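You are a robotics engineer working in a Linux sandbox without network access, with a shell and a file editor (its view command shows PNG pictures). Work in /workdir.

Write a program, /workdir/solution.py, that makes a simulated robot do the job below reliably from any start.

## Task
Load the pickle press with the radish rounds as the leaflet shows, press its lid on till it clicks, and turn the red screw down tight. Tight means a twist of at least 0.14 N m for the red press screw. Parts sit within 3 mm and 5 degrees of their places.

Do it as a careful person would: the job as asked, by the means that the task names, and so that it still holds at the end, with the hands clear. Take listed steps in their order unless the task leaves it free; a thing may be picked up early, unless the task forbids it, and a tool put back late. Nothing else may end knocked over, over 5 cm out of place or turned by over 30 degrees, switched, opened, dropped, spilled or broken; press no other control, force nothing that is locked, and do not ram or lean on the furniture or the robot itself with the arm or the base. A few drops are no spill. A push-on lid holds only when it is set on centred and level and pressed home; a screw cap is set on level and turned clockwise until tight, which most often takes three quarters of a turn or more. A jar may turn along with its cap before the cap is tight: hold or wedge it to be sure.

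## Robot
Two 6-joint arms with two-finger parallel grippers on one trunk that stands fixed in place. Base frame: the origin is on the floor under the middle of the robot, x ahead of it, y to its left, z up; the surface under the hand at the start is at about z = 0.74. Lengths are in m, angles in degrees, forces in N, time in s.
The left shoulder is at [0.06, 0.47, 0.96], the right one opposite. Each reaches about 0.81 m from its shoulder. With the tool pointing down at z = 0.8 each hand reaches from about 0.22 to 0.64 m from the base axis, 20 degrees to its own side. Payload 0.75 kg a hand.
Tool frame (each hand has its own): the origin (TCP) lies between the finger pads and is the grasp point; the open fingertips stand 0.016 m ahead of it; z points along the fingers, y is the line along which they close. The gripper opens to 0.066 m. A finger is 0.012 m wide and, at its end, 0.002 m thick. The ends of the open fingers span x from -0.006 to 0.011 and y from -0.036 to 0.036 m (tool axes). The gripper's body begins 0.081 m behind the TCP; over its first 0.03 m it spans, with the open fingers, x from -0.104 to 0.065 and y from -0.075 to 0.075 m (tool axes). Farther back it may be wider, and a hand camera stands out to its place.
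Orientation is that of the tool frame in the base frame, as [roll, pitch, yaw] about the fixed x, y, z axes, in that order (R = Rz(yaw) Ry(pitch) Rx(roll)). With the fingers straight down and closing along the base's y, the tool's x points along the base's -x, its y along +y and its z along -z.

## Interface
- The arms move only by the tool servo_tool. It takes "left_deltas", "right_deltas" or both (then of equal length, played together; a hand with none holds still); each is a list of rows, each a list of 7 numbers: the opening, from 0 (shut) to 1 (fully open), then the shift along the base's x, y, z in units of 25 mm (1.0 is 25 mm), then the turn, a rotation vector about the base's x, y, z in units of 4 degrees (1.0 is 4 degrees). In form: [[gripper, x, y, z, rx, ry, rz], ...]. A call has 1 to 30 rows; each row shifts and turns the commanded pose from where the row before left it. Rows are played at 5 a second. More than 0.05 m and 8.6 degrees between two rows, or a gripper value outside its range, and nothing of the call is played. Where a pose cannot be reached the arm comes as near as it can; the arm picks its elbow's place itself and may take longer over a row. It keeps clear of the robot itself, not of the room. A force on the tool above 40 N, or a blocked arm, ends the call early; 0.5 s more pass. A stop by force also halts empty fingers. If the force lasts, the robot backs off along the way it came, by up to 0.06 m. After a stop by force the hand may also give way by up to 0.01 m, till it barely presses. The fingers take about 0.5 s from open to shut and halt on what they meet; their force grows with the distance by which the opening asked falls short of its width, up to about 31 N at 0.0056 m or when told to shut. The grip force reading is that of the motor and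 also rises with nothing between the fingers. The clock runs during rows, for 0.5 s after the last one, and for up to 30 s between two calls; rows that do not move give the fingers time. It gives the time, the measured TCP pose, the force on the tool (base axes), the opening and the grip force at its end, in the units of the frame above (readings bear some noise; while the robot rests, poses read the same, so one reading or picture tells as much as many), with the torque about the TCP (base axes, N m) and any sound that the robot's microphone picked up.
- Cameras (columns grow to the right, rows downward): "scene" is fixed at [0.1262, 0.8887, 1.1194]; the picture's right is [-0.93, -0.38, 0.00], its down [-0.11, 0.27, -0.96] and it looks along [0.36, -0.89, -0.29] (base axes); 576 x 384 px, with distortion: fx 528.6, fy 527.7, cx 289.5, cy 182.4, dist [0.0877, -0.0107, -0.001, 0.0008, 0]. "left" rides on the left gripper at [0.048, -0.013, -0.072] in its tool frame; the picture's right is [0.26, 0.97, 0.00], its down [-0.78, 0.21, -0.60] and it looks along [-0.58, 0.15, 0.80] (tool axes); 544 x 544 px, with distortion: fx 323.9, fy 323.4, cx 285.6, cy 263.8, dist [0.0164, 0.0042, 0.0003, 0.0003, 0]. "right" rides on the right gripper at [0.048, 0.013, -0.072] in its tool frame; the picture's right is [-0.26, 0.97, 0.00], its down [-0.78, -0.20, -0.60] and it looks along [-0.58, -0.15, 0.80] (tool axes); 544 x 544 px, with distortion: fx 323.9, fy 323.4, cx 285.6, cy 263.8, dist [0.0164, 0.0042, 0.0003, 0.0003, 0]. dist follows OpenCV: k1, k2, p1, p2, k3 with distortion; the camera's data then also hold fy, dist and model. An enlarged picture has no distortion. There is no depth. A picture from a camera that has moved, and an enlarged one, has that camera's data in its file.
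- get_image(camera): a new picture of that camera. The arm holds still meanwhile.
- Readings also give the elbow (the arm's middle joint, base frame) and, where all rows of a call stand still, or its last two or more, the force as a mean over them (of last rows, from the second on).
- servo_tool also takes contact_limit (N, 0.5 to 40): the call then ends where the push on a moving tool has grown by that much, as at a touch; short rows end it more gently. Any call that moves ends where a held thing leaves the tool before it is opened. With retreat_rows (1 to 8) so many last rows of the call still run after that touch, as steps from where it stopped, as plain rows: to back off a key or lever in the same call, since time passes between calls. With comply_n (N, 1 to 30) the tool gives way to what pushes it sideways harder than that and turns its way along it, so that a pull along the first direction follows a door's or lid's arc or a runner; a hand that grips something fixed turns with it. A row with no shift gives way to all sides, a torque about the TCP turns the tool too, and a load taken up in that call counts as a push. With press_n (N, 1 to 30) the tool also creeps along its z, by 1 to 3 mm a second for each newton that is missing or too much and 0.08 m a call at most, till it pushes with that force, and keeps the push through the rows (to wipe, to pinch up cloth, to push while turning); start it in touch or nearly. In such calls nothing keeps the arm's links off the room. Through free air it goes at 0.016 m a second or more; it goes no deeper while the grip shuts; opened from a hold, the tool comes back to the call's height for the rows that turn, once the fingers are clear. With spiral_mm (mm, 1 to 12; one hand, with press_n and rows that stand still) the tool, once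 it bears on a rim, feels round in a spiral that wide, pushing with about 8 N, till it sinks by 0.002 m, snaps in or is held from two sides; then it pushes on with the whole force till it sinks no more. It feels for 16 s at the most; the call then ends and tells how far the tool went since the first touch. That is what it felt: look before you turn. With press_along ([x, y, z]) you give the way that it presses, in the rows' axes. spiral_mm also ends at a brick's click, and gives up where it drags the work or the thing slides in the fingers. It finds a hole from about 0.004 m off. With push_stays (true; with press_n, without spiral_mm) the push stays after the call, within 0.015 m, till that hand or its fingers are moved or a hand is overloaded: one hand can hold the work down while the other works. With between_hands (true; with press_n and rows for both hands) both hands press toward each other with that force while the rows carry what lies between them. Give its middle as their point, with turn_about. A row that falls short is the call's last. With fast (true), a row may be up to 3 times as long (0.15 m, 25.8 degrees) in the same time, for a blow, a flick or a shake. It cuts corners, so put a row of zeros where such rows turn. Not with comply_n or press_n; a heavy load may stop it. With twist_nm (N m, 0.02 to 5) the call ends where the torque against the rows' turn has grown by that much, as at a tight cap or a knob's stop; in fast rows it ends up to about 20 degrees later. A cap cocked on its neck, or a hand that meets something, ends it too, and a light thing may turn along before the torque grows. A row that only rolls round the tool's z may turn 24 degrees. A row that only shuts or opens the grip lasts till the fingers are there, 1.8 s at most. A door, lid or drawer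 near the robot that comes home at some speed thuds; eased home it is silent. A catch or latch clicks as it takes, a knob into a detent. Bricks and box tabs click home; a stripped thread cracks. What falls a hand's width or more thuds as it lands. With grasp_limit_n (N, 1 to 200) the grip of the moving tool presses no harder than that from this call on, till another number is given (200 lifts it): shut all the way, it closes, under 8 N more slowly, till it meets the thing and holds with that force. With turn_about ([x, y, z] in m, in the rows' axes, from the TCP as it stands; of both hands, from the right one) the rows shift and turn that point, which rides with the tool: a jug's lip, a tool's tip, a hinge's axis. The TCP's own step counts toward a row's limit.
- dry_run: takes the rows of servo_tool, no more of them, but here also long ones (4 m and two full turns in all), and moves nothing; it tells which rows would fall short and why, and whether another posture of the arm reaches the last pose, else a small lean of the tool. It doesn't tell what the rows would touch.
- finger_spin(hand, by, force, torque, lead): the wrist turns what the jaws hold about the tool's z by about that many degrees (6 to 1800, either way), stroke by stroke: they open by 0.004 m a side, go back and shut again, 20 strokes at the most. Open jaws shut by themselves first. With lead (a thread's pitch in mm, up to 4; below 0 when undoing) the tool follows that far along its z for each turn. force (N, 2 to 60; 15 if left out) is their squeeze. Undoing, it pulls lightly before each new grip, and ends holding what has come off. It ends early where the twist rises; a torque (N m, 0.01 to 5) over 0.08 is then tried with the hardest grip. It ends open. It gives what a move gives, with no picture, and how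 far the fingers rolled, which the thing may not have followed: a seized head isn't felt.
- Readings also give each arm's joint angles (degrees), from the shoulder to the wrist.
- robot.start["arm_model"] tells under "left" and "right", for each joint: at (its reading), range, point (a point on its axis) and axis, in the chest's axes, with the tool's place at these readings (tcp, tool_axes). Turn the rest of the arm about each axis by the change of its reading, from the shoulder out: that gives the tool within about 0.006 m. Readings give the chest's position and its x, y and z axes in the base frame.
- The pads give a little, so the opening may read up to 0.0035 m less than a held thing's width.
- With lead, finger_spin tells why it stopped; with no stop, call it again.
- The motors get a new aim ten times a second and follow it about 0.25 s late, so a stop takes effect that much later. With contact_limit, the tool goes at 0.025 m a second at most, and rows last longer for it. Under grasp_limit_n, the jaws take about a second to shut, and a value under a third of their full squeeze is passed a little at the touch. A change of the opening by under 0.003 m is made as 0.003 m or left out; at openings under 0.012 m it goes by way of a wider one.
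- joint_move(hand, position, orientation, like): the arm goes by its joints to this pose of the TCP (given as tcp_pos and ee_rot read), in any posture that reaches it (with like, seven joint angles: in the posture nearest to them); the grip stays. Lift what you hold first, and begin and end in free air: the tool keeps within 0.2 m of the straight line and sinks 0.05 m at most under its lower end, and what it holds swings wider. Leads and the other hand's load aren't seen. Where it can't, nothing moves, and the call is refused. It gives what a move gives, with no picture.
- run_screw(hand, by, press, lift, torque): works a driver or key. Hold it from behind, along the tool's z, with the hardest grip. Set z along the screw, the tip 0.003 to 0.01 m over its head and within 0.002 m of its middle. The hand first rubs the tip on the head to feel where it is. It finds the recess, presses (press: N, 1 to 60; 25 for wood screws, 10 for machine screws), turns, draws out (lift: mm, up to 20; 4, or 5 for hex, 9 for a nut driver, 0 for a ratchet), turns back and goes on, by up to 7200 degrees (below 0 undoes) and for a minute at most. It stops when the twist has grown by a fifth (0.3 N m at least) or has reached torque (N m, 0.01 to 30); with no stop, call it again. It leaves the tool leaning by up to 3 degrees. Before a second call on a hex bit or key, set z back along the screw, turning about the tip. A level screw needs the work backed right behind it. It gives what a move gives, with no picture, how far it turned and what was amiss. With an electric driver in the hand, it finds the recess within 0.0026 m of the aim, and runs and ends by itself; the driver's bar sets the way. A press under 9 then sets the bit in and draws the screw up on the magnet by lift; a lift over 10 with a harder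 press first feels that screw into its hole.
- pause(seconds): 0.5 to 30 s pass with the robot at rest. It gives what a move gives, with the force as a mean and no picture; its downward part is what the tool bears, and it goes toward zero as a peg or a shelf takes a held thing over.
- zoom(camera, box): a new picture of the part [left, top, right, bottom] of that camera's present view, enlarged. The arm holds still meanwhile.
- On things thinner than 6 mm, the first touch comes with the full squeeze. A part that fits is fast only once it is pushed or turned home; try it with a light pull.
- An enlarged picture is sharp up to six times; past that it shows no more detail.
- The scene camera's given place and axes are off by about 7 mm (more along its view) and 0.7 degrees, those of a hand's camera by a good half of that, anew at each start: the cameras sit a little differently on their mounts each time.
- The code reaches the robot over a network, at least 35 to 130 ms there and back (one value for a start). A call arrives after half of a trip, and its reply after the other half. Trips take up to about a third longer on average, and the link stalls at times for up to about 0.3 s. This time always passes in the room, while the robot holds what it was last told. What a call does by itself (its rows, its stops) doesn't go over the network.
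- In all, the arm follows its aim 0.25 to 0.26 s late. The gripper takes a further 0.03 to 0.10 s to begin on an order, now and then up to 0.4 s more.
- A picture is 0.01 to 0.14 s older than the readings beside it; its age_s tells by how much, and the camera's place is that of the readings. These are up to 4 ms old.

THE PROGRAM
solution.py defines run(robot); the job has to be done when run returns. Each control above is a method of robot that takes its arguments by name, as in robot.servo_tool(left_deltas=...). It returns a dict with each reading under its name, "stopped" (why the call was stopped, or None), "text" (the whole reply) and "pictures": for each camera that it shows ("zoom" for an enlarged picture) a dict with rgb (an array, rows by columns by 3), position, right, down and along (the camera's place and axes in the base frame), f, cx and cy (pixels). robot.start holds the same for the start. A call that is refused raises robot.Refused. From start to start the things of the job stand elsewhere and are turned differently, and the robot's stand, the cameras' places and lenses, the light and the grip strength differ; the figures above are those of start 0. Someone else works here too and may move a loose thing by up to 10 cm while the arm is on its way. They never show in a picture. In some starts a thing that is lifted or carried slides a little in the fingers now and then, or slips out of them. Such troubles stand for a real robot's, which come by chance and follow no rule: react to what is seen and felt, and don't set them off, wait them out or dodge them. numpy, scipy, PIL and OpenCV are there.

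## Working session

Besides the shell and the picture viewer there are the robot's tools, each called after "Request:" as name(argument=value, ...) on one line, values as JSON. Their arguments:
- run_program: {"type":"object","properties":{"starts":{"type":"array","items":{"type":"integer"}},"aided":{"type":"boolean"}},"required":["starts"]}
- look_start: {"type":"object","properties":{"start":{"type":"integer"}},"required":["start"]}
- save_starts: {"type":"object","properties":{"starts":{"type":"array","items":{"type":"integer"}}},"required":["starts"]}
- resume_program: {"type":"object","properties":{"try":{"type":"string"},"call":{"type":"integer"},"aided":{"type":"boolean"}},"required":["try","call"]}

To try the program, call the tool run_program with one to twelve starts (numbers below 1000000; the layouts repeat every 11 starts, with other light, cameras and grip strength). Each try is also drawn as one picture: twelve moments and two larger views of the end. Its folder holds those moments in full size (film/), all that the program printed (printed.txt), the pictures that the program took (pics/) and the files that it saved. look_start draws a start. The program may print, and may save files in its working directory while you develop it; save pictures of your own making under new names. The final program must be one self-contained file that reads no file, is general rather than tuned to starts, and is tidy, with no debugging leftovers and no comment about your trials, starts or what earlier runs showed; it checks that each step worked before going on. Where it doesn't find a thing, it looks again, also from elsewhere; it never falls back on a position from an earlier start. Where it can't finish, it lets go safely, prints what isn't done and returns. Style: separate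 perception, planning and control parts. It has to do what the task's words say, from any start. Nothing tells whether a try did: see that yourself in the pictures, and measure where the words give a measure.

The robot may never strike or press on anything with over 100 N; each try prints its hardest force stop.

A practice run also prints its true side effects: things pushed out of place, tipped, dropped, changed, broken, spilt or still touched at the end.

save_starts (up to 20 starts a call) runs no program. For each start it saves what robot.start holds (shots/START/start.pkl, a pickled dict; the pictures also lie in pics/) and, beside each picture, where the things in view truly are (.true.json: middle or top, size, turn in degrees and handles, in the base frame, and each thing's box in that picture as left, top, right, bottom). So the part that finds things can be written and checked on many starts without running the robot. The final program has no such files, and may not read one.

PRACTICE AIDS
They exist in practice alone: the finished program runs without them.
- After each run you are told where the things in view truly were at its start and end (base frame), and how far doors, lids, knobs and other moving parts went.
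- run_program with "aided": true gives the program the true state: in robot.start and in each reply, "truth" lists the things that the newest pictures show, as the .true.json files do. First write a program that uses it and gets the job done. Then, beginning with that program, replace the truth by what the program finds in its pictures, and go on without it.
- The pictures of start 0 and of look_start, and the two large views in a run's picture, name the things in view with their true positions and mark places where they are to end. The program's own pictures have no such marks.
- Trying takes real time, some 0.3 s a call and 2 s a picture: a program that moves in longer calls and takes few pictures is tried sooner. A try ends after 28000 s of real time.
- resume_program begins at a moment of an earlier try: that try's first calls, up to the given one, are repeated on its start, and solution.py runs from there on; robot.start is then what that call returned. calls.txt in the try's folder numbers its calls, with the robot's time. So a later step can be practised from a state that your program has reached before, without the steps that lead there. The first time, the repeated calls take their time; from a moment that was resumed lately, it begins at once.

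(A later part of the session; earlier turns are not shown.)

```bash
cd /workdir; cat src/ee_eyes.py src/f_plan.py
```

```text
# ----------------------------------------------------------------------------
# Perception, part 4: looking
# ----------------------------------------------------------------------------
class View:
    """One picture of a hand's camera, and what the world learns from it."""

    def __init__(self, world, hand, picture):
        self.world, self.hand, self.picture = world, hand, picture
        self.camera = camera_of(hand)
        picture.cover(self.hands())

    def hands(self):
        """The grippers' triangles in the camera's frame."""
        return np.concatenate([carry(self.world.frame(hand, self.camera),
                                     Gripper(self.world.width[hand]).screens(hand != self.hand))
                               for hand in HANDS])

    def screens(self, name):
        """All that may hide the part."""
        return np.concatenate([self.hands()] + [
            carry(self.world.frame(part, self.camera), SHAPES[part].triangles)
            for part in self.world.parts() if part != name])

    def accept(self, name, fit):
        """Take in a fit, but trust it no further than the model's edges are exact."""
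        points = fit.outline.points
        middle = points.mean(0)
        distance, radius = np.linalg.norm(middle), np.linalg.norm(points.std(0)) + MM
        edge = 0.08 * MM + 0.25 * distance / self.picture.focal[0]
        root = np.zeros((6, 7))
        root[:3, :3] = edge * np.eye(3)
        root[:3, 6] = 0.8 * edge * middle / radius
        root[3:, 3:6] = edge / radius * np.eye(3)
        damping = np.linalg.inv(np.eye(6) + fit.information @ root @ root.T)
        self.world.measure(name, self.camera, fit.T, damping @ fit.information, damping @ fit.pull)

    def fingers(self):
        """Learn from the fingers how the camera sits on the hand."""
        fit = Fit(self.picture, Gripper(self.world.width[self.hand]).fingers(),
                  self.world.frame(self.hand, self.camera),
                  self.world.spread(self.hand, self.camera), np.zeros((0, 3, 3)))
        if fit.share > 0.6:
            self.accept(self.hand, fit)
        return fit.share > 0.6

    def fit(self, name, covariance):
        return Fit(self.picture, SHAPES[name], self.world.frame(name, self.camera),
                   covariance, self.screens(name))

    def track(self, name):
        """True if the part is seen, False if it is missed, None if this view can't tell."""
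        fit = self.fit(name, self.world.spread(name, self.camera))
        if fit.expected < 16:
            return None
        if fit.share < (0.55 if name == "screw" else 0.66) or fit.surprise > 30:
            return False
        self.accept(name, fit)
        return True

    def variants(self, name):
        """How else the part may lie: swung in the fingers; the screw also tipped and rolled."""
        T, parent = self.world.value[name], self.world.parent[name]
        poses = [T]
        if parent in HANDS:
            pivot = pose(Gripper.TIP - 6 * MM * UP)
            poses = pivot @ pose(rotation=ry(np.arange(-90, 91, 15) * DEG)) @ inverse(pivot) @ T
        elif name == "screw" and parent is None:
            tips = [rot(turn * DEG * unit(np.cross(T[2, :3], UP))) for turn in (0, 21, -21)]
            poses = T @ KNOB @ pose(rotation=np.array(tips)) @ inverse(KNOB)
        rolls = (0, 20, -20) if name == "screw" else (0,)
        return [P @ pose(rotation=rz(roll * DEG)) for P in poses for roll in rolls]

    def retrack(self, name, sigma):
        """Track a part; if it is missed, allow that it has shifted by so much, and swung."""
        world, seen = self.world, self.track(name)
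        if seen is False:
            before = world.value[name], world.covariance.copy()
            world.loosen(name, sigma)
            seen = name != "screw" and self.track(name)
            if not seen:
                spread, options = world.spread(name, self.camera), []
                for world.value[name] in self.variants(name):
                    options.append((self.fit(name, spread).score, world.value[name]))
                world.value[name] = max(options, key=lambda option: option[0])[1]
                seen = self.track(name)
            if not seen:
                world.value[name], world.covariance = before
        return seen

    def find(self, name, level=0.0):
        """Search the picture for a part whose place is not known; high up, only at the tub."""
        world, kind = self.world, kind_of(name)
        for place, yaw, _ in spots(self.picture, world.frame(self.camera), kind, level):
            if any(np.linalg.norm(world.frame(part)[:2, 3] - place) < 25 * MM
                   for part in world.parts() if kind_of(part) == kind):
                continue
            if level > 15 * MM and "tub" in world.value and np.linalg.norm(
                    world.frame("tub")[:2, 3] - place) > 80 * MM:
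                continue
            tries = []
            for T, sigma in resting_poses(kind, place, yaw, level):
                world.set(name, T, sigma)
                ray = unit(world.frame(name, self.camera)[:3, 3])
                information = np.linalg.inv(world.spread(name, self.camera))
                information[:3, :3] += (np.eye(3) - np.outer(ray, ray)) / (8 * MM) ** 2
                tries.append((self.fit(name, np.linalg.inv(information)), T, sigma))
            fit, T, sigma = max(tries, key=lambda t: t[0].score)
            if self.convinced(name, fit):
                world.set(name, T, sigma * [20, 20, 1, 1, 1, 5])
                self.accept(name, fit)
                return True
            world.forget(name)
        return False

    def convinced(self, name, fit):
        """Whether most of the part is in the open, and has its outline and its colour."""
        if fit.share < 0.8 or fit.count < 20 or fit.surprise > 22:
            return False
        points = carry(fit.T, SHAPES[name].points)
        outline, (colour, least) = fit.outline, PURITY.get(kind_of(name), (None, None))
        if (self.picture.shows(points) & ~behind(points, self.hands())).mean() < 0.7:
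            return False
        if colour is None:
            return True
        own = outline.signed & (SHAPES[name].colours[outline.index] == colour)
        rgb = self.picture.colour_at((outline.pixels - 2.5 * outline.normals)[own])
        return own.any() and np.median(rgb @ CONTRAST[colour] / rgb.sum(1)) > least


class Eyes:
    """Takes the pictures."""

    def __init__(self, robot, world):
        self.robot, self.world, self.mounts = robot, world, {}
        for hand in HANDS:
            self.mounts[hand] = (inverse(stated_pose(robot.start, hand))
                                 @ Picture(robot.start["pictures"][hand]).stated)
            world.set(camera_of(hand), self.mounts[hand], sigmas(4.5, 0.35), hand)
        self.lenses = {hand: Picture(robot.start["pictures"][hand]) for hand in HANDS}

    def view(self, hand, around=None):
        """A new picture, enlarged round a part if one is named."""
        box = None if around is None else self.box(hand, around)
        if box is None:
            picture = Picture(self.robot.get_image(camera=hand)["pictures"][hand])
        else:
            picture = Picture(self.robot.zoom(camera=hand, box=box)["pictures"]["zoom"])
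        self.world.moved(hand, self.world.chains[hand].solve(
            picture.stated @ inverse(self.mounts[hand])))
        return View(self.world, hand, picture)

    def box(self, hand, name):
        """The square round a part in the camera's whole picture, if it is worth enlarging."""
        lens = self.lenses[hand]
        pixels = lens.project(carry(self.world.frame(name, camera_of(hand)), SHAPES[name].points))
        half = max(0.55 * np.ptp(pixels, axis=0).max() + 14, 48)
        if half > 0.4 * lens.size.min():
            return None
        middle = np.clip((pixels.min(0) + pixels.max(0)) / 2, half, lens.size - half)
        return [int(v) for v in np.r_[middle - half, middle + half]]
# ----------------------------------------------------------------------------
# Planning
# ----------------------------------------------------------------------------
# How a part is taken: the fingertips' lowest height on it and its width there (mm), the
# squeeze (N), the gap that a finger leaves on opening (mm), the hand's tilts on it, and the
# turn after which it fits its place again (degrees).
Grip = collections.namedtuple("Grip", "kind height width force gap tilts symmetry")
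GRIPS = {grip.kind: grip for grip in (
    Grip("rack", 15.5, 3.7, 30, 8, range(-40, 41, 5), 180),
    Grip("radish", 11, 39.3, 12, 1.7, range(-60, 61, 5), 10),
    Grip("plate", 8.5, 27.7, 25, 4, range(-10, 56, 5), 90),
    Grip("lid", 16, 37.9, 30, 4, range(-10, 56, 5), 90),
    Grip("screw", 7.6, 47.7, 25, 6, range(-70, 71, 5), 60),
    Grip("rim", 7.6, 47.7, 25, 6, (*range(-165, -74, 5), *range(75, 166, 5)), 60),
    Grip("shank", -21, 14, 25, 5, (*range(-145, -69, 5), *range(70, 146, 5)), 60),
    Grip("faces", 7.6, 15.25, 25, 5, (*range(-105, -74, 5), *range(75, 106, 5)), 60))}
HEADINGS = np.arange(0, 360, 10)
STOP_COST = 2.5
# Further grips that bring the screw to a stop: how far they are askew (degrees), and their cost.
SCREW_WAYS = [("faces", 0, 0), ("rim", 0, 0), ("shank", 0, 2), ("faces", 12, 2), ("faces", -12, 2),
              *[(kind, skew, abs(skew) / 5) for skew in (12, -12, 24, -24)
                for kind in ("screw", "rim")]]
Transfer = collections.namedtuple("Transfer", "cost hand grip grasp stop")


def grasps_of(grip):
    """The tool's poses in the part's frame, at heading zero and tilted about the closing line."""
    tilts = np.array(grip.tilts) * DEG
    R = ry(np.pi - tilts)
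    if grip.kind == "faces":
        R = R @ rz(np.pi / 2)
        return pose(grip.height * MM * UP - R @ (Gripper.TIP + 10 * MM * UP), R)
    if grip.kind in ("screw", "rim", "shank"):
        return pose(grip.height * MM * UP - R @ (Gripper.TIP - 8 * MM * UP), R)
    heights = grip.height + 4 * np.cos(tilts) + 5 * np.abs(np.sin(tilts))
    return pose(heights[:, None] * MM * UP - R @ (Gripper.TIP - 4 * MM * UP), R)


def headings_of(grip):
    """The cost of each heading: the fingers close on the rack's tall rib, and best on lobes."""
    if grip.kind == "rack":
        return np.where(HEADINGS % 180, np.inf, 0.0)
    return 1.5 * (HEADINGS % 60 != 30) * (grip.kind in ("screw", "rim"))


def heading_of(grasp):
    return np.arctan2(-grasp[0, 1], grasp[1, 1])


def leanings(kind):
    """How a part may be set down, with the cost of each way.

    A radish round may land on one edge, so that the fingers lean away from the tub's wall.
    Its middle then swings about 3 mm toward the wall as it falls flat.
    """
    leans = np.array([0, 13, -13, 16, -16, 19, -19, 22, -22] if kind == "radish" else [0]) * DEG
    middles = np.c_[0 * leans, -3 * np.sign(leans), 19 * np.abs(np.sin(leans)) + 12 * np.cos(leans)]
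    return pose(middles * MM, rx(leans)) @ pose(-12 * MM * UP), (leans / (14 * DEG)) ** 2


def path_between(chain, start, end, step=25 * MM, turn=6 * DEG):
    """Joint angles, row by row, that take the tool along a straight line and ease off."""
    first, last = chain.forward(start), chain.forward(end)
    count = max(np.linalg.norm((last - first)[:3, 3]) / step, np.abs(end - start).max() / turn,
                np.linalg.norm(offset(last, first)[3:]) / turn)
    count = int(np.ceil(1.25 * count + 1e-6))
    shares = np.arange(1, count + 1) / count
    path = []
    for share in shares - 0.25 * np.sin(2 * np.pi * shares) / (2 * np.pi):
        q = start + share * (end - start)
        straight = chain.solve(pose((first + share * (last - first))[:3, 3],
                                    chain.forward(q)[:3, :3]))
        path.append(straight if chain.allows(straight) and np.abs(straight - q).max() < 0.6 else q)
    return path


class Planner:
    """Chooses hands, grasps, viewpoints and routes from what the world knows."""

    def __init__(self, world):
        self.world = world
        self.vacant, self.blocked = [], []

    def obstacles(self, without=None):
        """Points on all that stands on the table."""
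        world = self.world
        return np.concatenate([np.zeros((0, 3))] + [
            carry(world.frame(part), SHAPES[part].points[::2]) for part in world.parts()
            if part != without and world.parent[part] not in HANDS])

    def clearance(self, tools, width, without):
        """How near the gripper comes to anything at each of these poses."""
        edge = np.linspace([LEDGE[0], -0.5, LEDGE[1]], [LEDGE[0], 0.5, LEDGE[1]], 100)
        gripper, points = Gripper(width), np.r_[self.obstacles(without), edge]
        on_ledge = gripper.hull @ tools[:, ::2, :3].transpose(0, 2, 1) + tools[:, None, ::2, 3]
        over_tub = inverse(self.world.frame("tub")) @ tools
        hull = gripper.hull @ over_tub[:, :3, :3].transpose(0, 2, 1) + over_tub[:, None, :3, 3]
        walls = np.maximum(INSIDE - np.abs(hull[..., :2]).max(-1), hull[..., 2] - RIM).min(1)
        walls[np.abs(over_tub[:, :2, 3]).max(1) > INSIDE] = np.inf
        room = np.min([walls, hull[..., 2].min(1) + 2 * MM, (on_ledge - LEDGE).max(2).min(1)], 0)
        away = np.linalg.norm((points - tools[:, :3, 3].mean(0))[:, :2], axis=1)
        points = points[away < np.minimum(0.07 + 3 * (points[:, 2] - TABLE), 0.22)]
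        open_ones = np.flatnonzero(room > 0)
        for few in np.array_split(open_ones, 1 + len(open_ones) // 20):
            local = (points - tools[few, None, :3, 3]) @ tools[few, :3, :3]
            room[few] = np.minimum(room[few], gripper.distance(local).min(1, initial=1))
        return room

    def strain(self, hand, tools):
        """What it costs the arm to hold these poses; infinite where it can't."""
        chain = self.world.chains[hand]
        q = chain.solve(tools)
        excess = [(32 * DEG + chain.SHIFT - q[..., 2]) / (14 * DEG),
                  (np.abs(q[..., 3]) - 50 * DEG) / (60 * DEG), (40 * DEG - q[..., 4]) / (15 * DEG),
                  (q[..., 4] - 100 * DEG) / (15 * DEG), (np.abs(q[..., 5]) - 70 * DEG) / (70 * DEG),
                  np.arccos(np.clip(-tools[..., 2, 2], -1, 1)) / (35 * DEG)]
        return np.where(chain.allows(q), (np.maximum(excess, 0) ** 2).sum(0), np.inf)

    def cost(self, hand, tools, width, without):
        """The cost of coming down to these poses with the gripper that wide."""
        cost = (self.strain(hand, tools) + self.strain(hand, raised(tools, 0.08))) / 2
        valid = np.isfinite(cost)
        if valid.any():
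            room = self.clearance(tools[valid], width, without)
            cost[valid] += np.where(room > 1.5 * MM, np.maximum(9 - room / MM, 0) ** 2 / 9, np.inf)
        return cost

    def taking(self, name, grip, place):
        """The cost of gripping the part at that place: by hand, tilt and heading.

        Grips like those that something has blocked before cost more.
        """
        allowed = np.isfinite(headings_of(grip))
        tools = place @ pose(rotation=rz(HEADINGS[allowed] * DEG)) @ grasps_of(grip)[:, None]
        cost = np.full((len(HANDS), len(grip.tilts), len(HEADINGS)), np.inf)
        tried = sum((np.abs(tools - T)[..., :3, 3].max(-1) < 20 * MM)
                    & (np.abs(tools - T).max((-2, -1)) < 0.5) for T in self.blocked)
        cost[..., allowed] = [self.cost(hand, tools, (grip.width + 14) * MM, name) + 6 * tried
                              for hand in HANDS]
        return cost + headings_of(grip)

    def setting(self, hand, name, grip, goal, grasps, headings):
        """The cost of setting it down at the goal, by grasp and heading, and the tool's poses."""
        leans, extra = leanings(grip.kind)
        tools = goal @ pose(rotation=rz(headings))[:, None] @ leans @ grasps[:, None, None]
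        cost = self.cost(hand, tools, (grip.width + 2 * grip.gap) * MM, name) + extra
        best = cost.argmin(-1)[..., None, None, None]
        return cost.min(-1), np.take_along_axis(tools, best, 2)[:, :, 0]

    def arriving(self, name, goal):
        """The cost of setting the part down at its goal: by hand, tilt and heading."""
        grip = GRIPS[kind_of(name)]
        return np.array([self.setting(hand, name, grip, goal, grasps_of(grip), HEADINGS * DEG)[0]
                         for hand in HANDS])

    def stops(self, name):
        """The poses in which a part can be put down on the way: where others have been taken."""
        places = [place for place in self.vacant if np.linalg.norm(
            self.obstacles(name)[:, :2] - place, axis=1).min(initial=1) > 45 * MM]
        places = places or self.vacant
        if name == "screw":
            return [T for place in places for T, _ in resting_poses(name, place, 0.0)]
        return [pose([*place, TABLE], rz(yaw_of(self.world.frame("tub")))) for place in places]

    def transfer(self, name, arriving, straight=True):
        """The first leg of the part's best way to its goal, straight or by a stop.

        A screw that lies awkwardly may be gripped askew to get it to the stop.
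        """
        def leg(grip, first, second, stop=None):
            period = grip.symmetry // 10
            second = second.reshape(*second.shape[:2], -1, period).min(2)
            total = first + np.tile(second, len(HEADINGS) // period)
            hand, tilt, heading = np.unravel_index(total.argmin(), total.shape)
            grasp = pose(rotation=rz(HEADINGS[heading] * DEG)) @ grasps_of(grip)[tilt]
            return Transfer(total.min(), HANDS[hand], grip, grasp, stop)

        @functools.lru_cache(None)
        def at_stop(index, grip):
            return self.taking(name, grip, stops[index])

        place, last, stops = self.world.frame(name), GRIPS[kind_of(name)], self.stops(name)
        best = leg(last, self.taking(name, last, place) + (0 if straight else np.inf), arriving)
        for kind, skew, extra in [(last.kind, 0, 0)] + SCREW_WAYS * (name == "screw"):
            grip, extra = GRIPS[kind], STOP_COST + extra
            if extra > best.cost:
                continue
            skewed = KNOB @ pose(rotation=rot(skew * DEG * place[2, :3])) @ inverse(KNOB)
            taking = self.taking(name, grip, place @ skewed)
            for index, stop in enumerate(stops if extra + taking.min() < best.cost else []):
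                rest = extra + min(leg(last, at_stop(index, last), arriving).cost, 20)
                rest += 0.7 * (name == "screw" and stop[2, 2] < 0.1)
                if rest + taking.min() < best.cost:
                    first = leg(grip, taking, at_stop(index, grip), stop @ inverse(skewed))
                    if first.cost + rest < best.cost:
                        best = first._replace(cost=first.cost + rest, grasp=skewed @ first.grasp)
        return best

    def early_transfer(self):
        """The screw's way to a stop, if the lid on the tub would make its way much harder."""
        world, lid = self.world, self.world.value["lid"]
        world.value["lid"] = raised(world.frame("tub"), LEVELS["lid"])
        arriving = self.arriving("screw", raised(world.frame("tub"), LEVELS["screw"]))
        later = self.transfer("screw", arriving)
        world.value["lid"] = lid
        now = self.transfer("screw", arriving, straight=False)
        return now if now.cost + 1.5 < later.cost else None

    def seat(self, hand, name, grip, goal):
        """The cost and the part's pose at the goal, for the way it really sits in the hand."""
        grasp = self.world.frame(hand, name)
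        heading = heading_of(grasp)
        cost, tools = self.setting(hand, name, grip, goal,
                                   (pose(rotation=rz(-heading)) @ grasp)[None],
                                   heading + np.arange(0, 360, grip.symmetry) * DEG)
        return cost.min(), tools[0, cost.argmin()] @ inverse(grasp)

    def rest(self, hand, name, grip, stop):
        """The pose in which to put the held part down: at that stop, unless it sits badly."""
        options = [] if stop is None else [self.seat(hand, name, grip, stop)]
        if not options or options[0][0] > 7:
            for T in self.stops(name):
                cost, seat = self.seat(hand, name, grip, T)
                options.append((cost + 2 + 5 * (T[2, 2] < -0.5), seat))
        return min(options, key=lambda option: option[0])[1]

    def next_round(self, rounds, goals):
        """Share the goals out among the rounds, and tell the hardest pair, which goes first."""
        arriving = [self.arriving(rounds[0], goal) for goal in goals]
        costs = np.minimum([[self.transfer(name, a).cost for a in arriving] for name in rounds], 99)
        rows = range(len(rounds))
        best = min(itertools.permutations(rows), key=lambda order: costs[rows, order].sum())
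        index = int(costs[rows, best].argmax())
        return index, best[index]

    def knob_grasp(self, hand):
        """The grip from above on two of the knob's lobes that leaves the wrist a long stroke."""
        screw = self.world.frame("screw")
        middle = carry(screw, 11 * MM * UP)
        bearing, roll = self.world.chains[hand].bearing(middle), -130 * DEG
        heading = heading_of(inverse(screw) @ tool_pose(middle, bearing, 0.0, roll))
        return tool_pose(middle, bearing, 0.0, roll + wrap(heading - 30 * DEG, 60 * DEG))

    def turning_hand(self):
        """The hand that stands best upright over the screw."""
        costs = {hand: self.strain(hand, self.knob_grasp(hand) @ pose(rotation=rz(130 * DEG)))
                 for hand in HANDS}
        return min(costs, key=costs.get) if np.isfinite(min(costs.values())) else None

    def pointing(self, point, width, without, tilts):
        """The hand and the pose that best put the fingertips on a point."""
        options = []
        for hand in HANDS:
            bearing = self.world.chains[hand].bearing(point)
            tools = np.array([tool_pose(point, bearing, tilt * DEG, roll * DEG) @ pose(-Gripper.TIP)
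                              for tilt in tilts for roll in range(-90, 91, 15)])
            cost = self.cost(hand, tools, width, without) + 0.01 * np.abs(
                self.world.chains[hand].solve(tools)[:, 5])
            options.append((cost.min(), hand, tools[cost.argmin()]))
        cost, hand, tool = min(options, key=lambda option: option[0])
        return (hand, tool) if np.isfinite(cost) else (None, None)

    def viewpoint(self, hand, point, distance, slant, swing=0.0):
        """A pose from which the camera sees the point between the open fingers."""
        eye = self.world.value[camera_of(hand)][:3, 3]
        sight = unit([14 * MM, 0, 0] - eye)
        bearing = self.world.chains[hand].bearing(point) + swing
        tilts = slant - np.arccos(sight[2]) + np.arange(0, 50, 5) * DEG
        R = rz(bearing) @ ry(np.pi - tilts)
        tools = pose(point - R @ (eye + distance * sight), R)
        return tools[(self.strain(hand, tools) + 0.15 * np.arange(len(tools))).argmin()]

    def load(self, hand):
        """Points on the gripper and on what it holds, in the tool frame."""
        points, name = Gripper(self.world.width[hand]).hull, self.world.held(hand)
        if name is None:
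            return points
        return np.r_[points, carry(self.world.frame(name, hand), SHAPES[name].points[::8])]

    def route(self, hand, start, target):
        """Joint angles that go up, over all that stands in the way, and down to the target."""
        chain, load, obstacles = self.world.chains[hand], self.load(hand), self.obstacles()
        first, end = chain.forward(start), chain.solve(target)
        swept = np.concatenate([carry(chain.forward(q), load)
                                for q in [start] + path_between(chain, start, end)])
        below = swept[:, 2] - np.repeat([first[2, 3]] + [
            chain.forward(q)[2, 3] for q in path_between(chain, start, end)], len(load))
        near = cKDTree(swept[:, :2]).query(obstacles[:, :2])[0] < 0.04
        level = obstacles[near, 2].max(initial=TABLE + 0.066) + 0.016 - below.min()
        corners = [start] + [chain.solve(raised(T, level - T[2, 3]))
                             for T in (first, target) if T[2, 3] < level] + [end]
        return [q for a, b in zip(corners, corners[1:]) for q in path_between(chain, a, b)] or [end]

    def crowds(self, hand, path):
        """Whether the path takes this arm near the other one."""
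        def skeleton(side, q):
            T = self.world.chains[side].forward(q)
            return np.r_[carry(T, self.load(side)), self.world.chains[side].forearm(q)]

        far = other(hand)
        tree = cKDTree(skeleton(far, self.world.angles[far] + self.world.error(far)))
        return min(tree.query(skeleton(hand, q))[0].min() for q in path) < 0.11


def funnel(seat, tub, bearing, tilt):
    """Poses that take a square part into the tub's mouth, its near corner first.

    The low corner goes in well clear of the walls and is then drawn against
    them, so that they line the part up before it is levelled.
    """
    corners = oblong(1, 1) @ tub[:3, :2].T
    ahead = corners[(corners @ rz(bearing)[:, 0]).argmax()]
    rim = tub[2, 3] + RIM

    def at(shift, height, share):
        return pose(np.r_[seat[:2, 3], rim + height] + shift * ahead,
                    rot(share * tilt * unit(np.cross(ahead, UP))) @ seat[:3, :3])

    dip, aside, against = 75 * MM * np.sin(tilt), 3 * MM, -1.3 * MM
    return [at(aside, dip + 8 * MM, 1), at(aside, 1.5 * MM, 1), at(against, 1.5 * MM, 1),
            at(against, -0.6 * dip, 0.5), at(against / 3, -1.2 * dip, 0), raised(seat, -0.5 * MM)]
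```

```bash
cd /workdir; cat src/g_arm.py src/h_job.py
```

```text
# ----------------------------------------------------------------------------
# Control, part 1: an arm with soft joints
# ----------------------------------------------------------------------------
class Setback(Exception):
    """A step went wrong in a way that another try may mend."""


class Unfinished(Exception):
    """The job can't go on."""


class Arm:
    """Drives one arm so that its true joints follow a path.

    The joints droop under the arm's weight, and friction holds each until the
    command leads it by a dead band. So the command is kept ahead by both, and is
    taken back to the band's middle after a move, where the joints don't creep.
    A small Kalman filter learns where the robot's own command lies (six values),
    how it wanders (three) and how wide the bands are (six).
    """
    ROW = np.array([25 * MM] * 3 + [4 * DEG] * 3)
    DROOP = np.array([0, 1.37, 1.05, 6.0, 5.5, 0]) * DEG
    LOADED_BANDS = np.array([0, 0.68, 0, 0, 0, 0]) * DEG
    SCATTER = np.array([0.06, 0.09, 0.13, 0.12, 0.14, 0.16]) * DEG
    WANDER = 0.7 * MM
    LINK_WEIGHT = 5.0
    ROLL_STIFFNESS = 13.0

    def __init__(self, robot, world, hand):
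        self.robot, self.world, self.hand = robot, world, hand
        self.chain = world.chains[hand]
        self.bands, self.wander = np.array([0.28, 0.13, 0.47, 0.11, 0.1, 0.3]) * DEG, np.zeros(3)
        self.covariance = np.diag(np.r_[np.zeros(6), np.full(3, self.WANDER),
                                        np.full(6, 0.08 * DEG)] ** 2)
        self.read(robot.start)
        self.opening, self.gripped, self.heard = self.width, 0.0, None
        self.lose_command()

    def read(self, reply):
        self.reply = reply
        self.width = self.world.width[self.hand] = reply[f"{self.hand}_width"]
        self.world.moved(self.hand, self.chain.solve(stated_pose(reply, self.hand)))

    @property
    def readings(self):
        return self.world.angles[self.hand]

    @property
    def angles(self):
        """The joints' true angles, as far as they are known."""
        return self.readings + self.world.error(self.hand)

    @property
    def pose(self):
        return self.world.frame(self.hand)

    @property
    def twist(self):
        """The torque of the wrist, clockwise from above."""
        return self.reply[f"{self.hand}_wrist_torque"][2]

    def command_for(self, q, ways=0):
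        """The command that rests the readings at q after the joints went those ways (-1 to 1)."""
        torques = self.chain.torques(q)
        if self.push:
            torques = torques + self.push / self.LINK_WEIGHT * self.chain.slopes(q)[2]
        return q - self.DROOP * torques + ways * (self.bands + self.LOADED_BANDS * np.abs(torques))

    def lose_command(self):
        """The robot has set its own command; guess it, and learn it anew from the next moves."""
        self.push = 0.0
        self.command = self.command_for(self.readings)
        self.covariance[:6], self.covariance[:, :6] = 0, 0
        self.covariance[:6, :6] = np.diag(sigmas(4, 0.5) ** 2)

    def shift_command(self, step):
        self.command = self.chain.solve(nudged(self.chain.forward(self.command), step))

    def fade(self, distance):
        """The farther the tool goes, the less of the command's wander is left."""
        kept = np.exp(-distance / (40 * MM))
        self.shift_command(np.r_[(kept - 1) * self.wander, np.zeros(3)])
        self.wander = kept * self.wander
        self.covariance[6:9] *= kept
        self.covariance[:, 6:9] *= kept
        self.covariance[6:9, 6:9] += (1 - kept ** 2) * self.WANDER ** 2 * np.eye(3)

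    def learn(self, start, goal, ways):
        """Joints that slid in free air, or failed to, show the command's place and their band."""
        slid = np.maximum((self.readings - start) * ways, (goal - self.readings) * ways) > 0.3 * DEG
        joints = np.linalg.inv(self.chain.slopes(goal))
        slopes = np.c_[joints, joints[:, :3], -np.diag(ways)][slid]
        expected = slopes @ self.covariance @ slopes.T + np.diag(self.SCATTER[slid] ** 2)
        gain = self.covariance @ slopes.T @ np.linalg.inv(expected)
        limit = 3 * np.sqrt(np.diag(expected))
        step = gain @ np.clip((self.readings - goal)[slid], -limit, limit)
        self.covariance -= gain @ slopes @ self.covariance
        self.shift_command(step[:6] + np.r_[step[6:9], np.zeros(3)])
        self.wander, self.bands = self.wander + step[6:9], self.bands + step[9:]

    def rows_to(self, command):
        """The rows that take the command there; a single one, unless it would be too long."""
        size = offset(self.chain.forward(command), self.chain.forward(self.command)) / self.ROW
        count = 1 + int(np.linalg.norm(size.reshape(2, 3), axis=1).max() / 1.9)
        self.command = command
        return [[min(self.opening / Gripper.OPEN, 1.0), *(size / count).tolist()]] * count

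    def still(self, count):
        return self.rows_to(self.command) * count

    def play(self, rows, **options):
        """Play rows; tell why the robot stopped short, if it did."""
        for first in range(0, len(rows), 30):
            self.read(self.robot.servo_tool(
                **{f"{self.hand}_deltas": rows[first:first + 30]}, **options))
            self.heard = self.heard or self.reply.get("heard")
            stopped = self.reply["stopped"] or next(
                (remark for remark in self.reply if "out of reach" in remark), None)
            if stopped:
                if self.world.held(self.hand):
                    self.read(self.robot.pause(seconds=1.5))
                self.lose_command()
                self.check_load()
                return stopped
        self.check_load()
        return None

    def check_load(self):
        name = self.world.held(self.hand)
        if name and self.width < 0.65 * self.gripped:
            self.world.attach(name, None)
            raise Setback(f"the {name} slipped out of the fingers")

    def follow(self, path, free=True, **options):
        """Follow a path of true joint angles, through free air or into touch."""
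        path = np.array(path) - self.world.error(self.hand)
        rows, start, ways = [], self.readings, np.zeros(6)
        self.fade(np.linalg.norm(offset(self.chain.forward(path[-1]),
                                        self.chain.forward(start))[:3]))
        goal = turned = start
        for q in path:
            going = np.abs(q - goal) > np.where(np.sign(q - goal) == ways, 0, 0.12 * DEG)
            turned = np.where(going & (np.sign(q - goal) != ways), goal, turned)
            ways, goal = np.where(going, np.sign(q - goal), ways), np.where(going, q, goal)
            rows += self.rows_to(self.command_for(goal, ways))
        stopped = self.play(rows + self.still(2) + self.rows_to(self.command_for(goal)), **options)
        if free and stopped:
            raise Setback(f"the {self.hand} arm was stopped: {stopped}")
        if free:
            self.learn(turned, goal, ways)
        return stopped

    def glide(self, *poses, step=6 * MM, **options):
        """Go slowly along straight lines through the poses."""
        corners = [self.angles] + [self.chain.solve(T) for T in poses]
        return self.follow([q for a, b in zip(corners, corners[1:])
                            for q in path_between(self.chain, a, b, step, 2.5 * DEG)], **options)

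    def reached(self, target, slack):
        """Whether the hand has come down to the target."""
        return offset(self.pose, target)[2] < slack

    def settle(self, target, across=1.1 * MM, upright=1.4 * MM):
        """Go to the target, and try again while the miss is more than that."""
        for _ in range(10):
            miss = offset(self.pose, target)
            if np.linalg.norm(miss[:2]) < across and abs(miss[2]) < upright:
                break
            self.glide(target)

    def slide(self, shift):
        """Move the tool sideways by that much, leading it as far as the friction demands."""
        aim = goal = nudged(self.pose, np.r_[shift, np.zeros(4)])
        for _ in range(8):
            self.glide(aim, free=False)
            miss = offset(goal, self.pose)[:2]
            if np.linalg.norm(miss) < 0.7 * MM:
                break
            aim = nudged(aim, np.r_[0.6 * miss, np.zeros(4)])

    def bear_down(self, target, force):
        """Push straight down with that force on what the tool touches at the target."""
        q, rows = self.chain.solve(target) - self.world.error(self.hand), []
        steps = 2 + int(abs(force - self.push) / 4)
        for self.push in np.linspace(self.push, force, steps)[1:]:
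            rows += self.rows_to(self.command_for(q))
        return self.play(rows + self.still(3))

    def open(self, width, rows=3):
        """Set the fingers' gap, in so many even steps."""
        steps = []
        for self.opening in np.linspace(self.width, min(width, Gripper.OPEN), rows + 1)[1:]:
            steps += self.still(1)
        self.play(steps + self.still(1))

    def shut(self, force):
        self.opening = 0.0
        self.play(self.still(3), grasp_limit_n=force)
        self.gripped = self.width

    def roll(self, angle, step, **options):
        """Turn the wrist alone, so far a row; a positive angle is clockwise from above."""
        count = int(np.ceil(abs(angle) / step))
        stopped = self.play([row for _ in range(count) for row in self.rows_to(
            self.command + np.r_[np.zeros(5), angle / count])] + self.still(2), **options)
        if options:
            self.covariance[:3, :3] += (0.7 * MM) ** 2 * np.eye(3)
        return stopped
# ----------------------------------------------------------------------------
# Control, part 2: looking, taking and setting down
# ----------------------------------------------------------------------------
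class Worker:
    """The two arms and their cameras, with the skills that every step needs."""
    SURVEY = [(0.24, 0.17), (0.36, 0.06), (0.46, 0.17)]
    WIDER_SURVEY = [(0.22, 0.02), (0.24, 0.31), (0.38, 0.31), (0.52, 0.31), (0.38, 0.17)]
    PARTS = ("lid", "plate", "rack", "tub", *RADISHES, "screw")
    HEAPED = np.array([0, 12, 28, 58, 71]) * MM
    SLID, PUSHED = sigmas(4, 8), sigmas((5, 5, 0), (0, 0, 4))

    def __init__(self, robot):
        self.world = World({hand: Chain(robot.start["arm_model"][hand],
                                        robot.start["chest position"]) for hand in HANDS})
        self.arms = {hand: Arm(robot, self.world, hand) for hand in HANDS}
        self.eyes = Eyes(robot, self.world)
        self.planner = Planner(self.world)

    def overhead(self, hand, x, y, tilt=0.0):
        """A pose high over the table, y to the hand's own side."""
        side = np.sign(self.world.chains[hand].shoulder[1])
        return tool_pose([x, side * y, TABLE + 0.27], 0.0, tilt)

    def travel(self, hand, target):
        arm = self.arms[hand]
        path = self.planner.route(hand, arm.angles, target)
        if self.planner.crowds(hand, path):
            self.park(other(hand))
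        arm.follow(path)

    def park(self, hand):
        arm = self.arms[hand]
        arm.follow(self.planner.route(hand, arm.angles, self.overhead(hand, 0.27, 0.42, 30 * DEG)))

    def look(self, hand, names=None, around=None, loose=None):
        """Take a picture and track the parts in it; tell which were seen, missed or hidden.

        A held part may have slid a little, and so may the loose one.
        """
        view = self.eyes.view(hand, around)
        return {name: view.retrack(name, self.SLID)
                if name == loose or self.world.parent[name] in HANDS else view.track(name)
                for name in names or self.world.parts()}

    def calibrate(self):
        for hand in HANDS:
            self.arms[hand].opening = 30 * MM
            self.park(hand)
        for hand in HANDS:
            if not self.eyes.view(hand).fingers():
                self.travel(hand, self.overhead(hand, 0.36, 0.36, 45 * DEG))
                if not self.eyes.view(hand).fingers():
                    raise Unfinished(f"the {hand} camera doesn't show its fingers")
            self.arms[hand].opening = Gripper.OPEN

    def missing(self):
        return [name for name in self.PARTS if name not in self.world.value]

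    def search(self, hand, target, levels=(0.0,)):
        """Look from there, and search the picture for the parts that are missing."""
        self.arms[hand].opening = Gripper.OPEN
        self.travel(hand, target)
        view = self.eyes.view(hand)
        for name in self.world.parts():
            view.track(name)
        for _, group in itertools.groupby(self.missing(), kind_of):
            for name in group:
                if not any(view.find(name, level) for level in levels):
                    break

    def survey(self):
        """Look over the table until every part has been found."""
        free = [hand for hand in HANDS if not self.world.held(hand)]
        for places in (self.SURVEY, self.WIDER_SURVEY):
            for hand, place in itertools.product(free, places):
                if places is self.SURVEY or self.missing():
                    self.search(hand, self.overhead(hand, *place))
        if self.missing():
            raise Unfinished(f"can't find the {', '.join(self.missing())}")

    def nearest_free(self, point):
        return sorted((hand for hand in HANDS if not self.world.held(hand)),
                      key=lambda hand: np.linalg.norm(point - self.world.chains[hand].shoulder))

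    def relocate(self, name):
        """Find a part again: near its old place first, then anywhere, also on top of others."""
        places = np.r_[self.world.frame(name)[:2, 3], TABLE], self.world.frame("tub")[:3, 3]
        self.world.forget(name)
        for place, distance in zip(places, (0.33, 0.25)):
            for hand in self.nearest_free(place):
                self.search(hand, self.planner.viewpoint(hand, place, distance, 18 * DEG),
                            self.HEAPED)
                if not self.missing():
                    return
        self.survey()

    def relocate_tub(self):
        """Find the tub again, by its lid once that is on; what it holds has gone with it."""
        world, before = self.world, self.world.frame("tub")
        inside = {name: world.value[name] for name in world.parts() if world.parent[name] == "tub"}
        sign, level = ("lid", LEVELS["lid"]) if "lid" in inside else ("tub", 0.0)
        world.forget("tub")
        for hand, slant in itertools.product(self.nearest_free(before[:3, 3]), (18, 35, 5)):
            self.arms[hand].opening = Gripper.OPEN
            self.travel(hand, self.planner.viewpoint(hand, before[:3, 3], 0.36, slant * DEG))
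            if self.eyes.view(hand).find(sign, level):
                found = world.frame(sign)
                turn = wrap(yaw_of(found) - yaw_of(before), np.pi / 2)
                world.set("tub", pose([*found[:2, 3], TABLE], rz(turn) @ before[:3, :3]),
                          sigmas((2, 2, 0.15), (0.08, 0.08, 1)))
                for name, T in inside.items():
                    world.set(name, T, sigmas(0.7, 0.7), "tub")
                self.look(hand)
                return
        raise Unfinished("can't find the tub any more")

    def watch(self, hand, names):
        """Let the other hand's camera see the tub and what is done there."""
        arm = self.arms[other(hand)]
        post = self.planner.viewpoint(arm.hand, carry(self.world.frame("tub"), RIM * UP),
                                      0.37, 48 * DEG)
        if np.linalg.norm(offset(post, arm.pose)[:3]) > 0.02:
            arm.opening = Gripper.OPEN
            arm.follow(self.planner.route(arm.hand, arm.angles, post))
        return self.look(arm.hand, names, around=names[0])

    def hover(self, hand, target):
        """Go to a pose over the tub, and make sure that the tub is there; target tells the pose."""
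        world = self.world
        sign = "lid" if world.parent["lid"] == "tub" else "tub"
        for _ in range(3):
            self.travel(hand, target())
            world.loosen("tub", sigmas((1, 1, 0), (0, 0, 0.7)))
            if world.held(hand):
                world.loosen(world.held(hand), sigmas(0.7, 1.5))
            if self.look(hand)[sign] or self.watch(hand, [sign])[sign]:
                return
            world.loosen("tub", self.PUSHED)
            if not self.watch(hand, [sign])[sign]:
                self.park(hand)
                self.relocate_tub()
        raise Unfinished("the tub doesn't stay in sight")

    def inspect(self, hand, names):
        """Look into the tub from above, with the nearer hand if none is named."""
        hand = hand or self.nearest_free(self.world.frame("tub")[:3, 3])[0]
        self.arms[hand].opening = Gripper.OPEN
        self.hover(hand, lambda: self.planner.viewpoint(
            hand, carry(self.world.frame("tub"), 0.03 * UP), 0.22, 15 * DEG))
        return self.look(hand, names)

    def take(self, name, transfer):
        """Grip a part and lift it."""
        world, hand, grip = self.world, transfer.hand, transfer.grip
        arm = self.arms[hand]

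        def target():
            return world.frame(name) @ transfer.grasp

        arm.opening = min((grip.width + 14) * MM, Gripper.OPEN)
        self.travel(hand, raised(target(), 0.05))
        world.loosen(name, sigmas((1.5, 1.5, 0), (0, 0, 0 if grip.kind == "radish" else 1.5)))
        if not self.look(hand, loose=name)[name]:
            raise Setback(f"the {name} is not where it was")
        arm.glide(raised(target(), 0.03), raised(target(), 0.008))
        if self.look(hand, [name])[name] is False:
            raise Setback(f"the {name} is not between the fingers")
        arm.settle(target(), across=1.5 * MM)
        if arm.reached(target(), 4 * MM):
            arm.shut(grip.force)
        if arm.opening or abs(arm.width / MM - grip.width + 1.5) > 1.5 + 0.15 * grip.width:
            self.planner.blocked.append(target())
            raise Setback(f"the fingers couldn't close on the {name}")
        if grip.kind in ("rack", "plate", "lid") and world.parent[name] is None:
            self.planner.vacant.append(world.frame(name)[:2, 3])
        world.attach(name, hand)
        world.loosen(name, sigmas(1.5, 3))
        arm.glide(raised(arm.pose, 0.04))
        self.look(hand, [name])

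    def release(self, hand, name, grip, parent):
        arm = self.arms[hand]
        self.world.attach(name, parent)
        arm.open(arm.gripped + (1.3 + 2 * grip.gap) * MM)
        arm.glide(raised(arm.pose, 0.06))

    def put_down(self, hand, grip, stop=None):
        """Set the held part down at a stop on its way."""
        world, arm, name = self.world, self.arms[hand], self.world.held(hand)
        seat = self.planner.rest(hand, name, grip, stop)
        self.travel(hand, raised(seat @ world.frame(hand, name), 0.03))
        self.look(hand)
        seat = self.planner.rest(hand, name, grip, seat if name == "screw" else stop)
        tool = seat @ world.frame(hand, name)
        if np.linalg.norm(offset(raised(tool, 0.03), arm.pose)[:3]) > 0.01:
            self.travel(hand, raised(tool, 0.03))
        arm.glide(raised(tool, 0.008), tool, free=False)
        self.release(hand, name, grip, None)
        world.loosen(name, sigmas(2, 4))
        if not self.look(hand, [name], loose=name)[name]:
            self.relocate(name)

    def fetch(self, name, goal):
        """Get the part into a hand, in a grip that suits its goal in the tub."""
        for _ in range(5):
            transfer = self.planner.transfer(
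                name, self.planner.arriving(name, self.world.frame("tub") @ goal))
            if not np.isfinite(transfer.cost):
                raise Unfinished(f"no hand can bring the {name} to its place")
            self.take(name, transfer)
            if transfer.stop is None:
                return transfer
            self.put_down(transfer.hand, transfer.grip, transfer.stop)
        raise Unfinished(f"the {name} doesn't come to lie so that it can be taken")

    def seat(self, name, transfer, goal):
        """The held part's pose in the tub that suits its grip."""
        tub = self.world.frame("tub")
        cost, seat = self.planner.seat(transfer.hand, name, transfer.grip, tub @ goal)
        if not np.isfinite(cost):
            raise Setback(f"the {name} sits badly in the fingers")
        return inverse(tub) @ seat

    def let_go(self):
        """Put down what the hands hold, open them and lift them clear."""
        for hand, arm in self.arms.items():
            name = self.world.held(hand)
            if arm.push:
                arm.bear_down(arm.pose, 0.0)
            if name:
                self.put_down(hand, GRIPS[kind_of(name)]._replace(width=arm.width / MM + 1.5))
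            elif arm.pose[2, 3] < TABLE + 0.14:
                arm.open(max(arm.width + 6 * MM, arm.opening))
                arm.glide(raised(arm.pose, 0.06), free=False)
```

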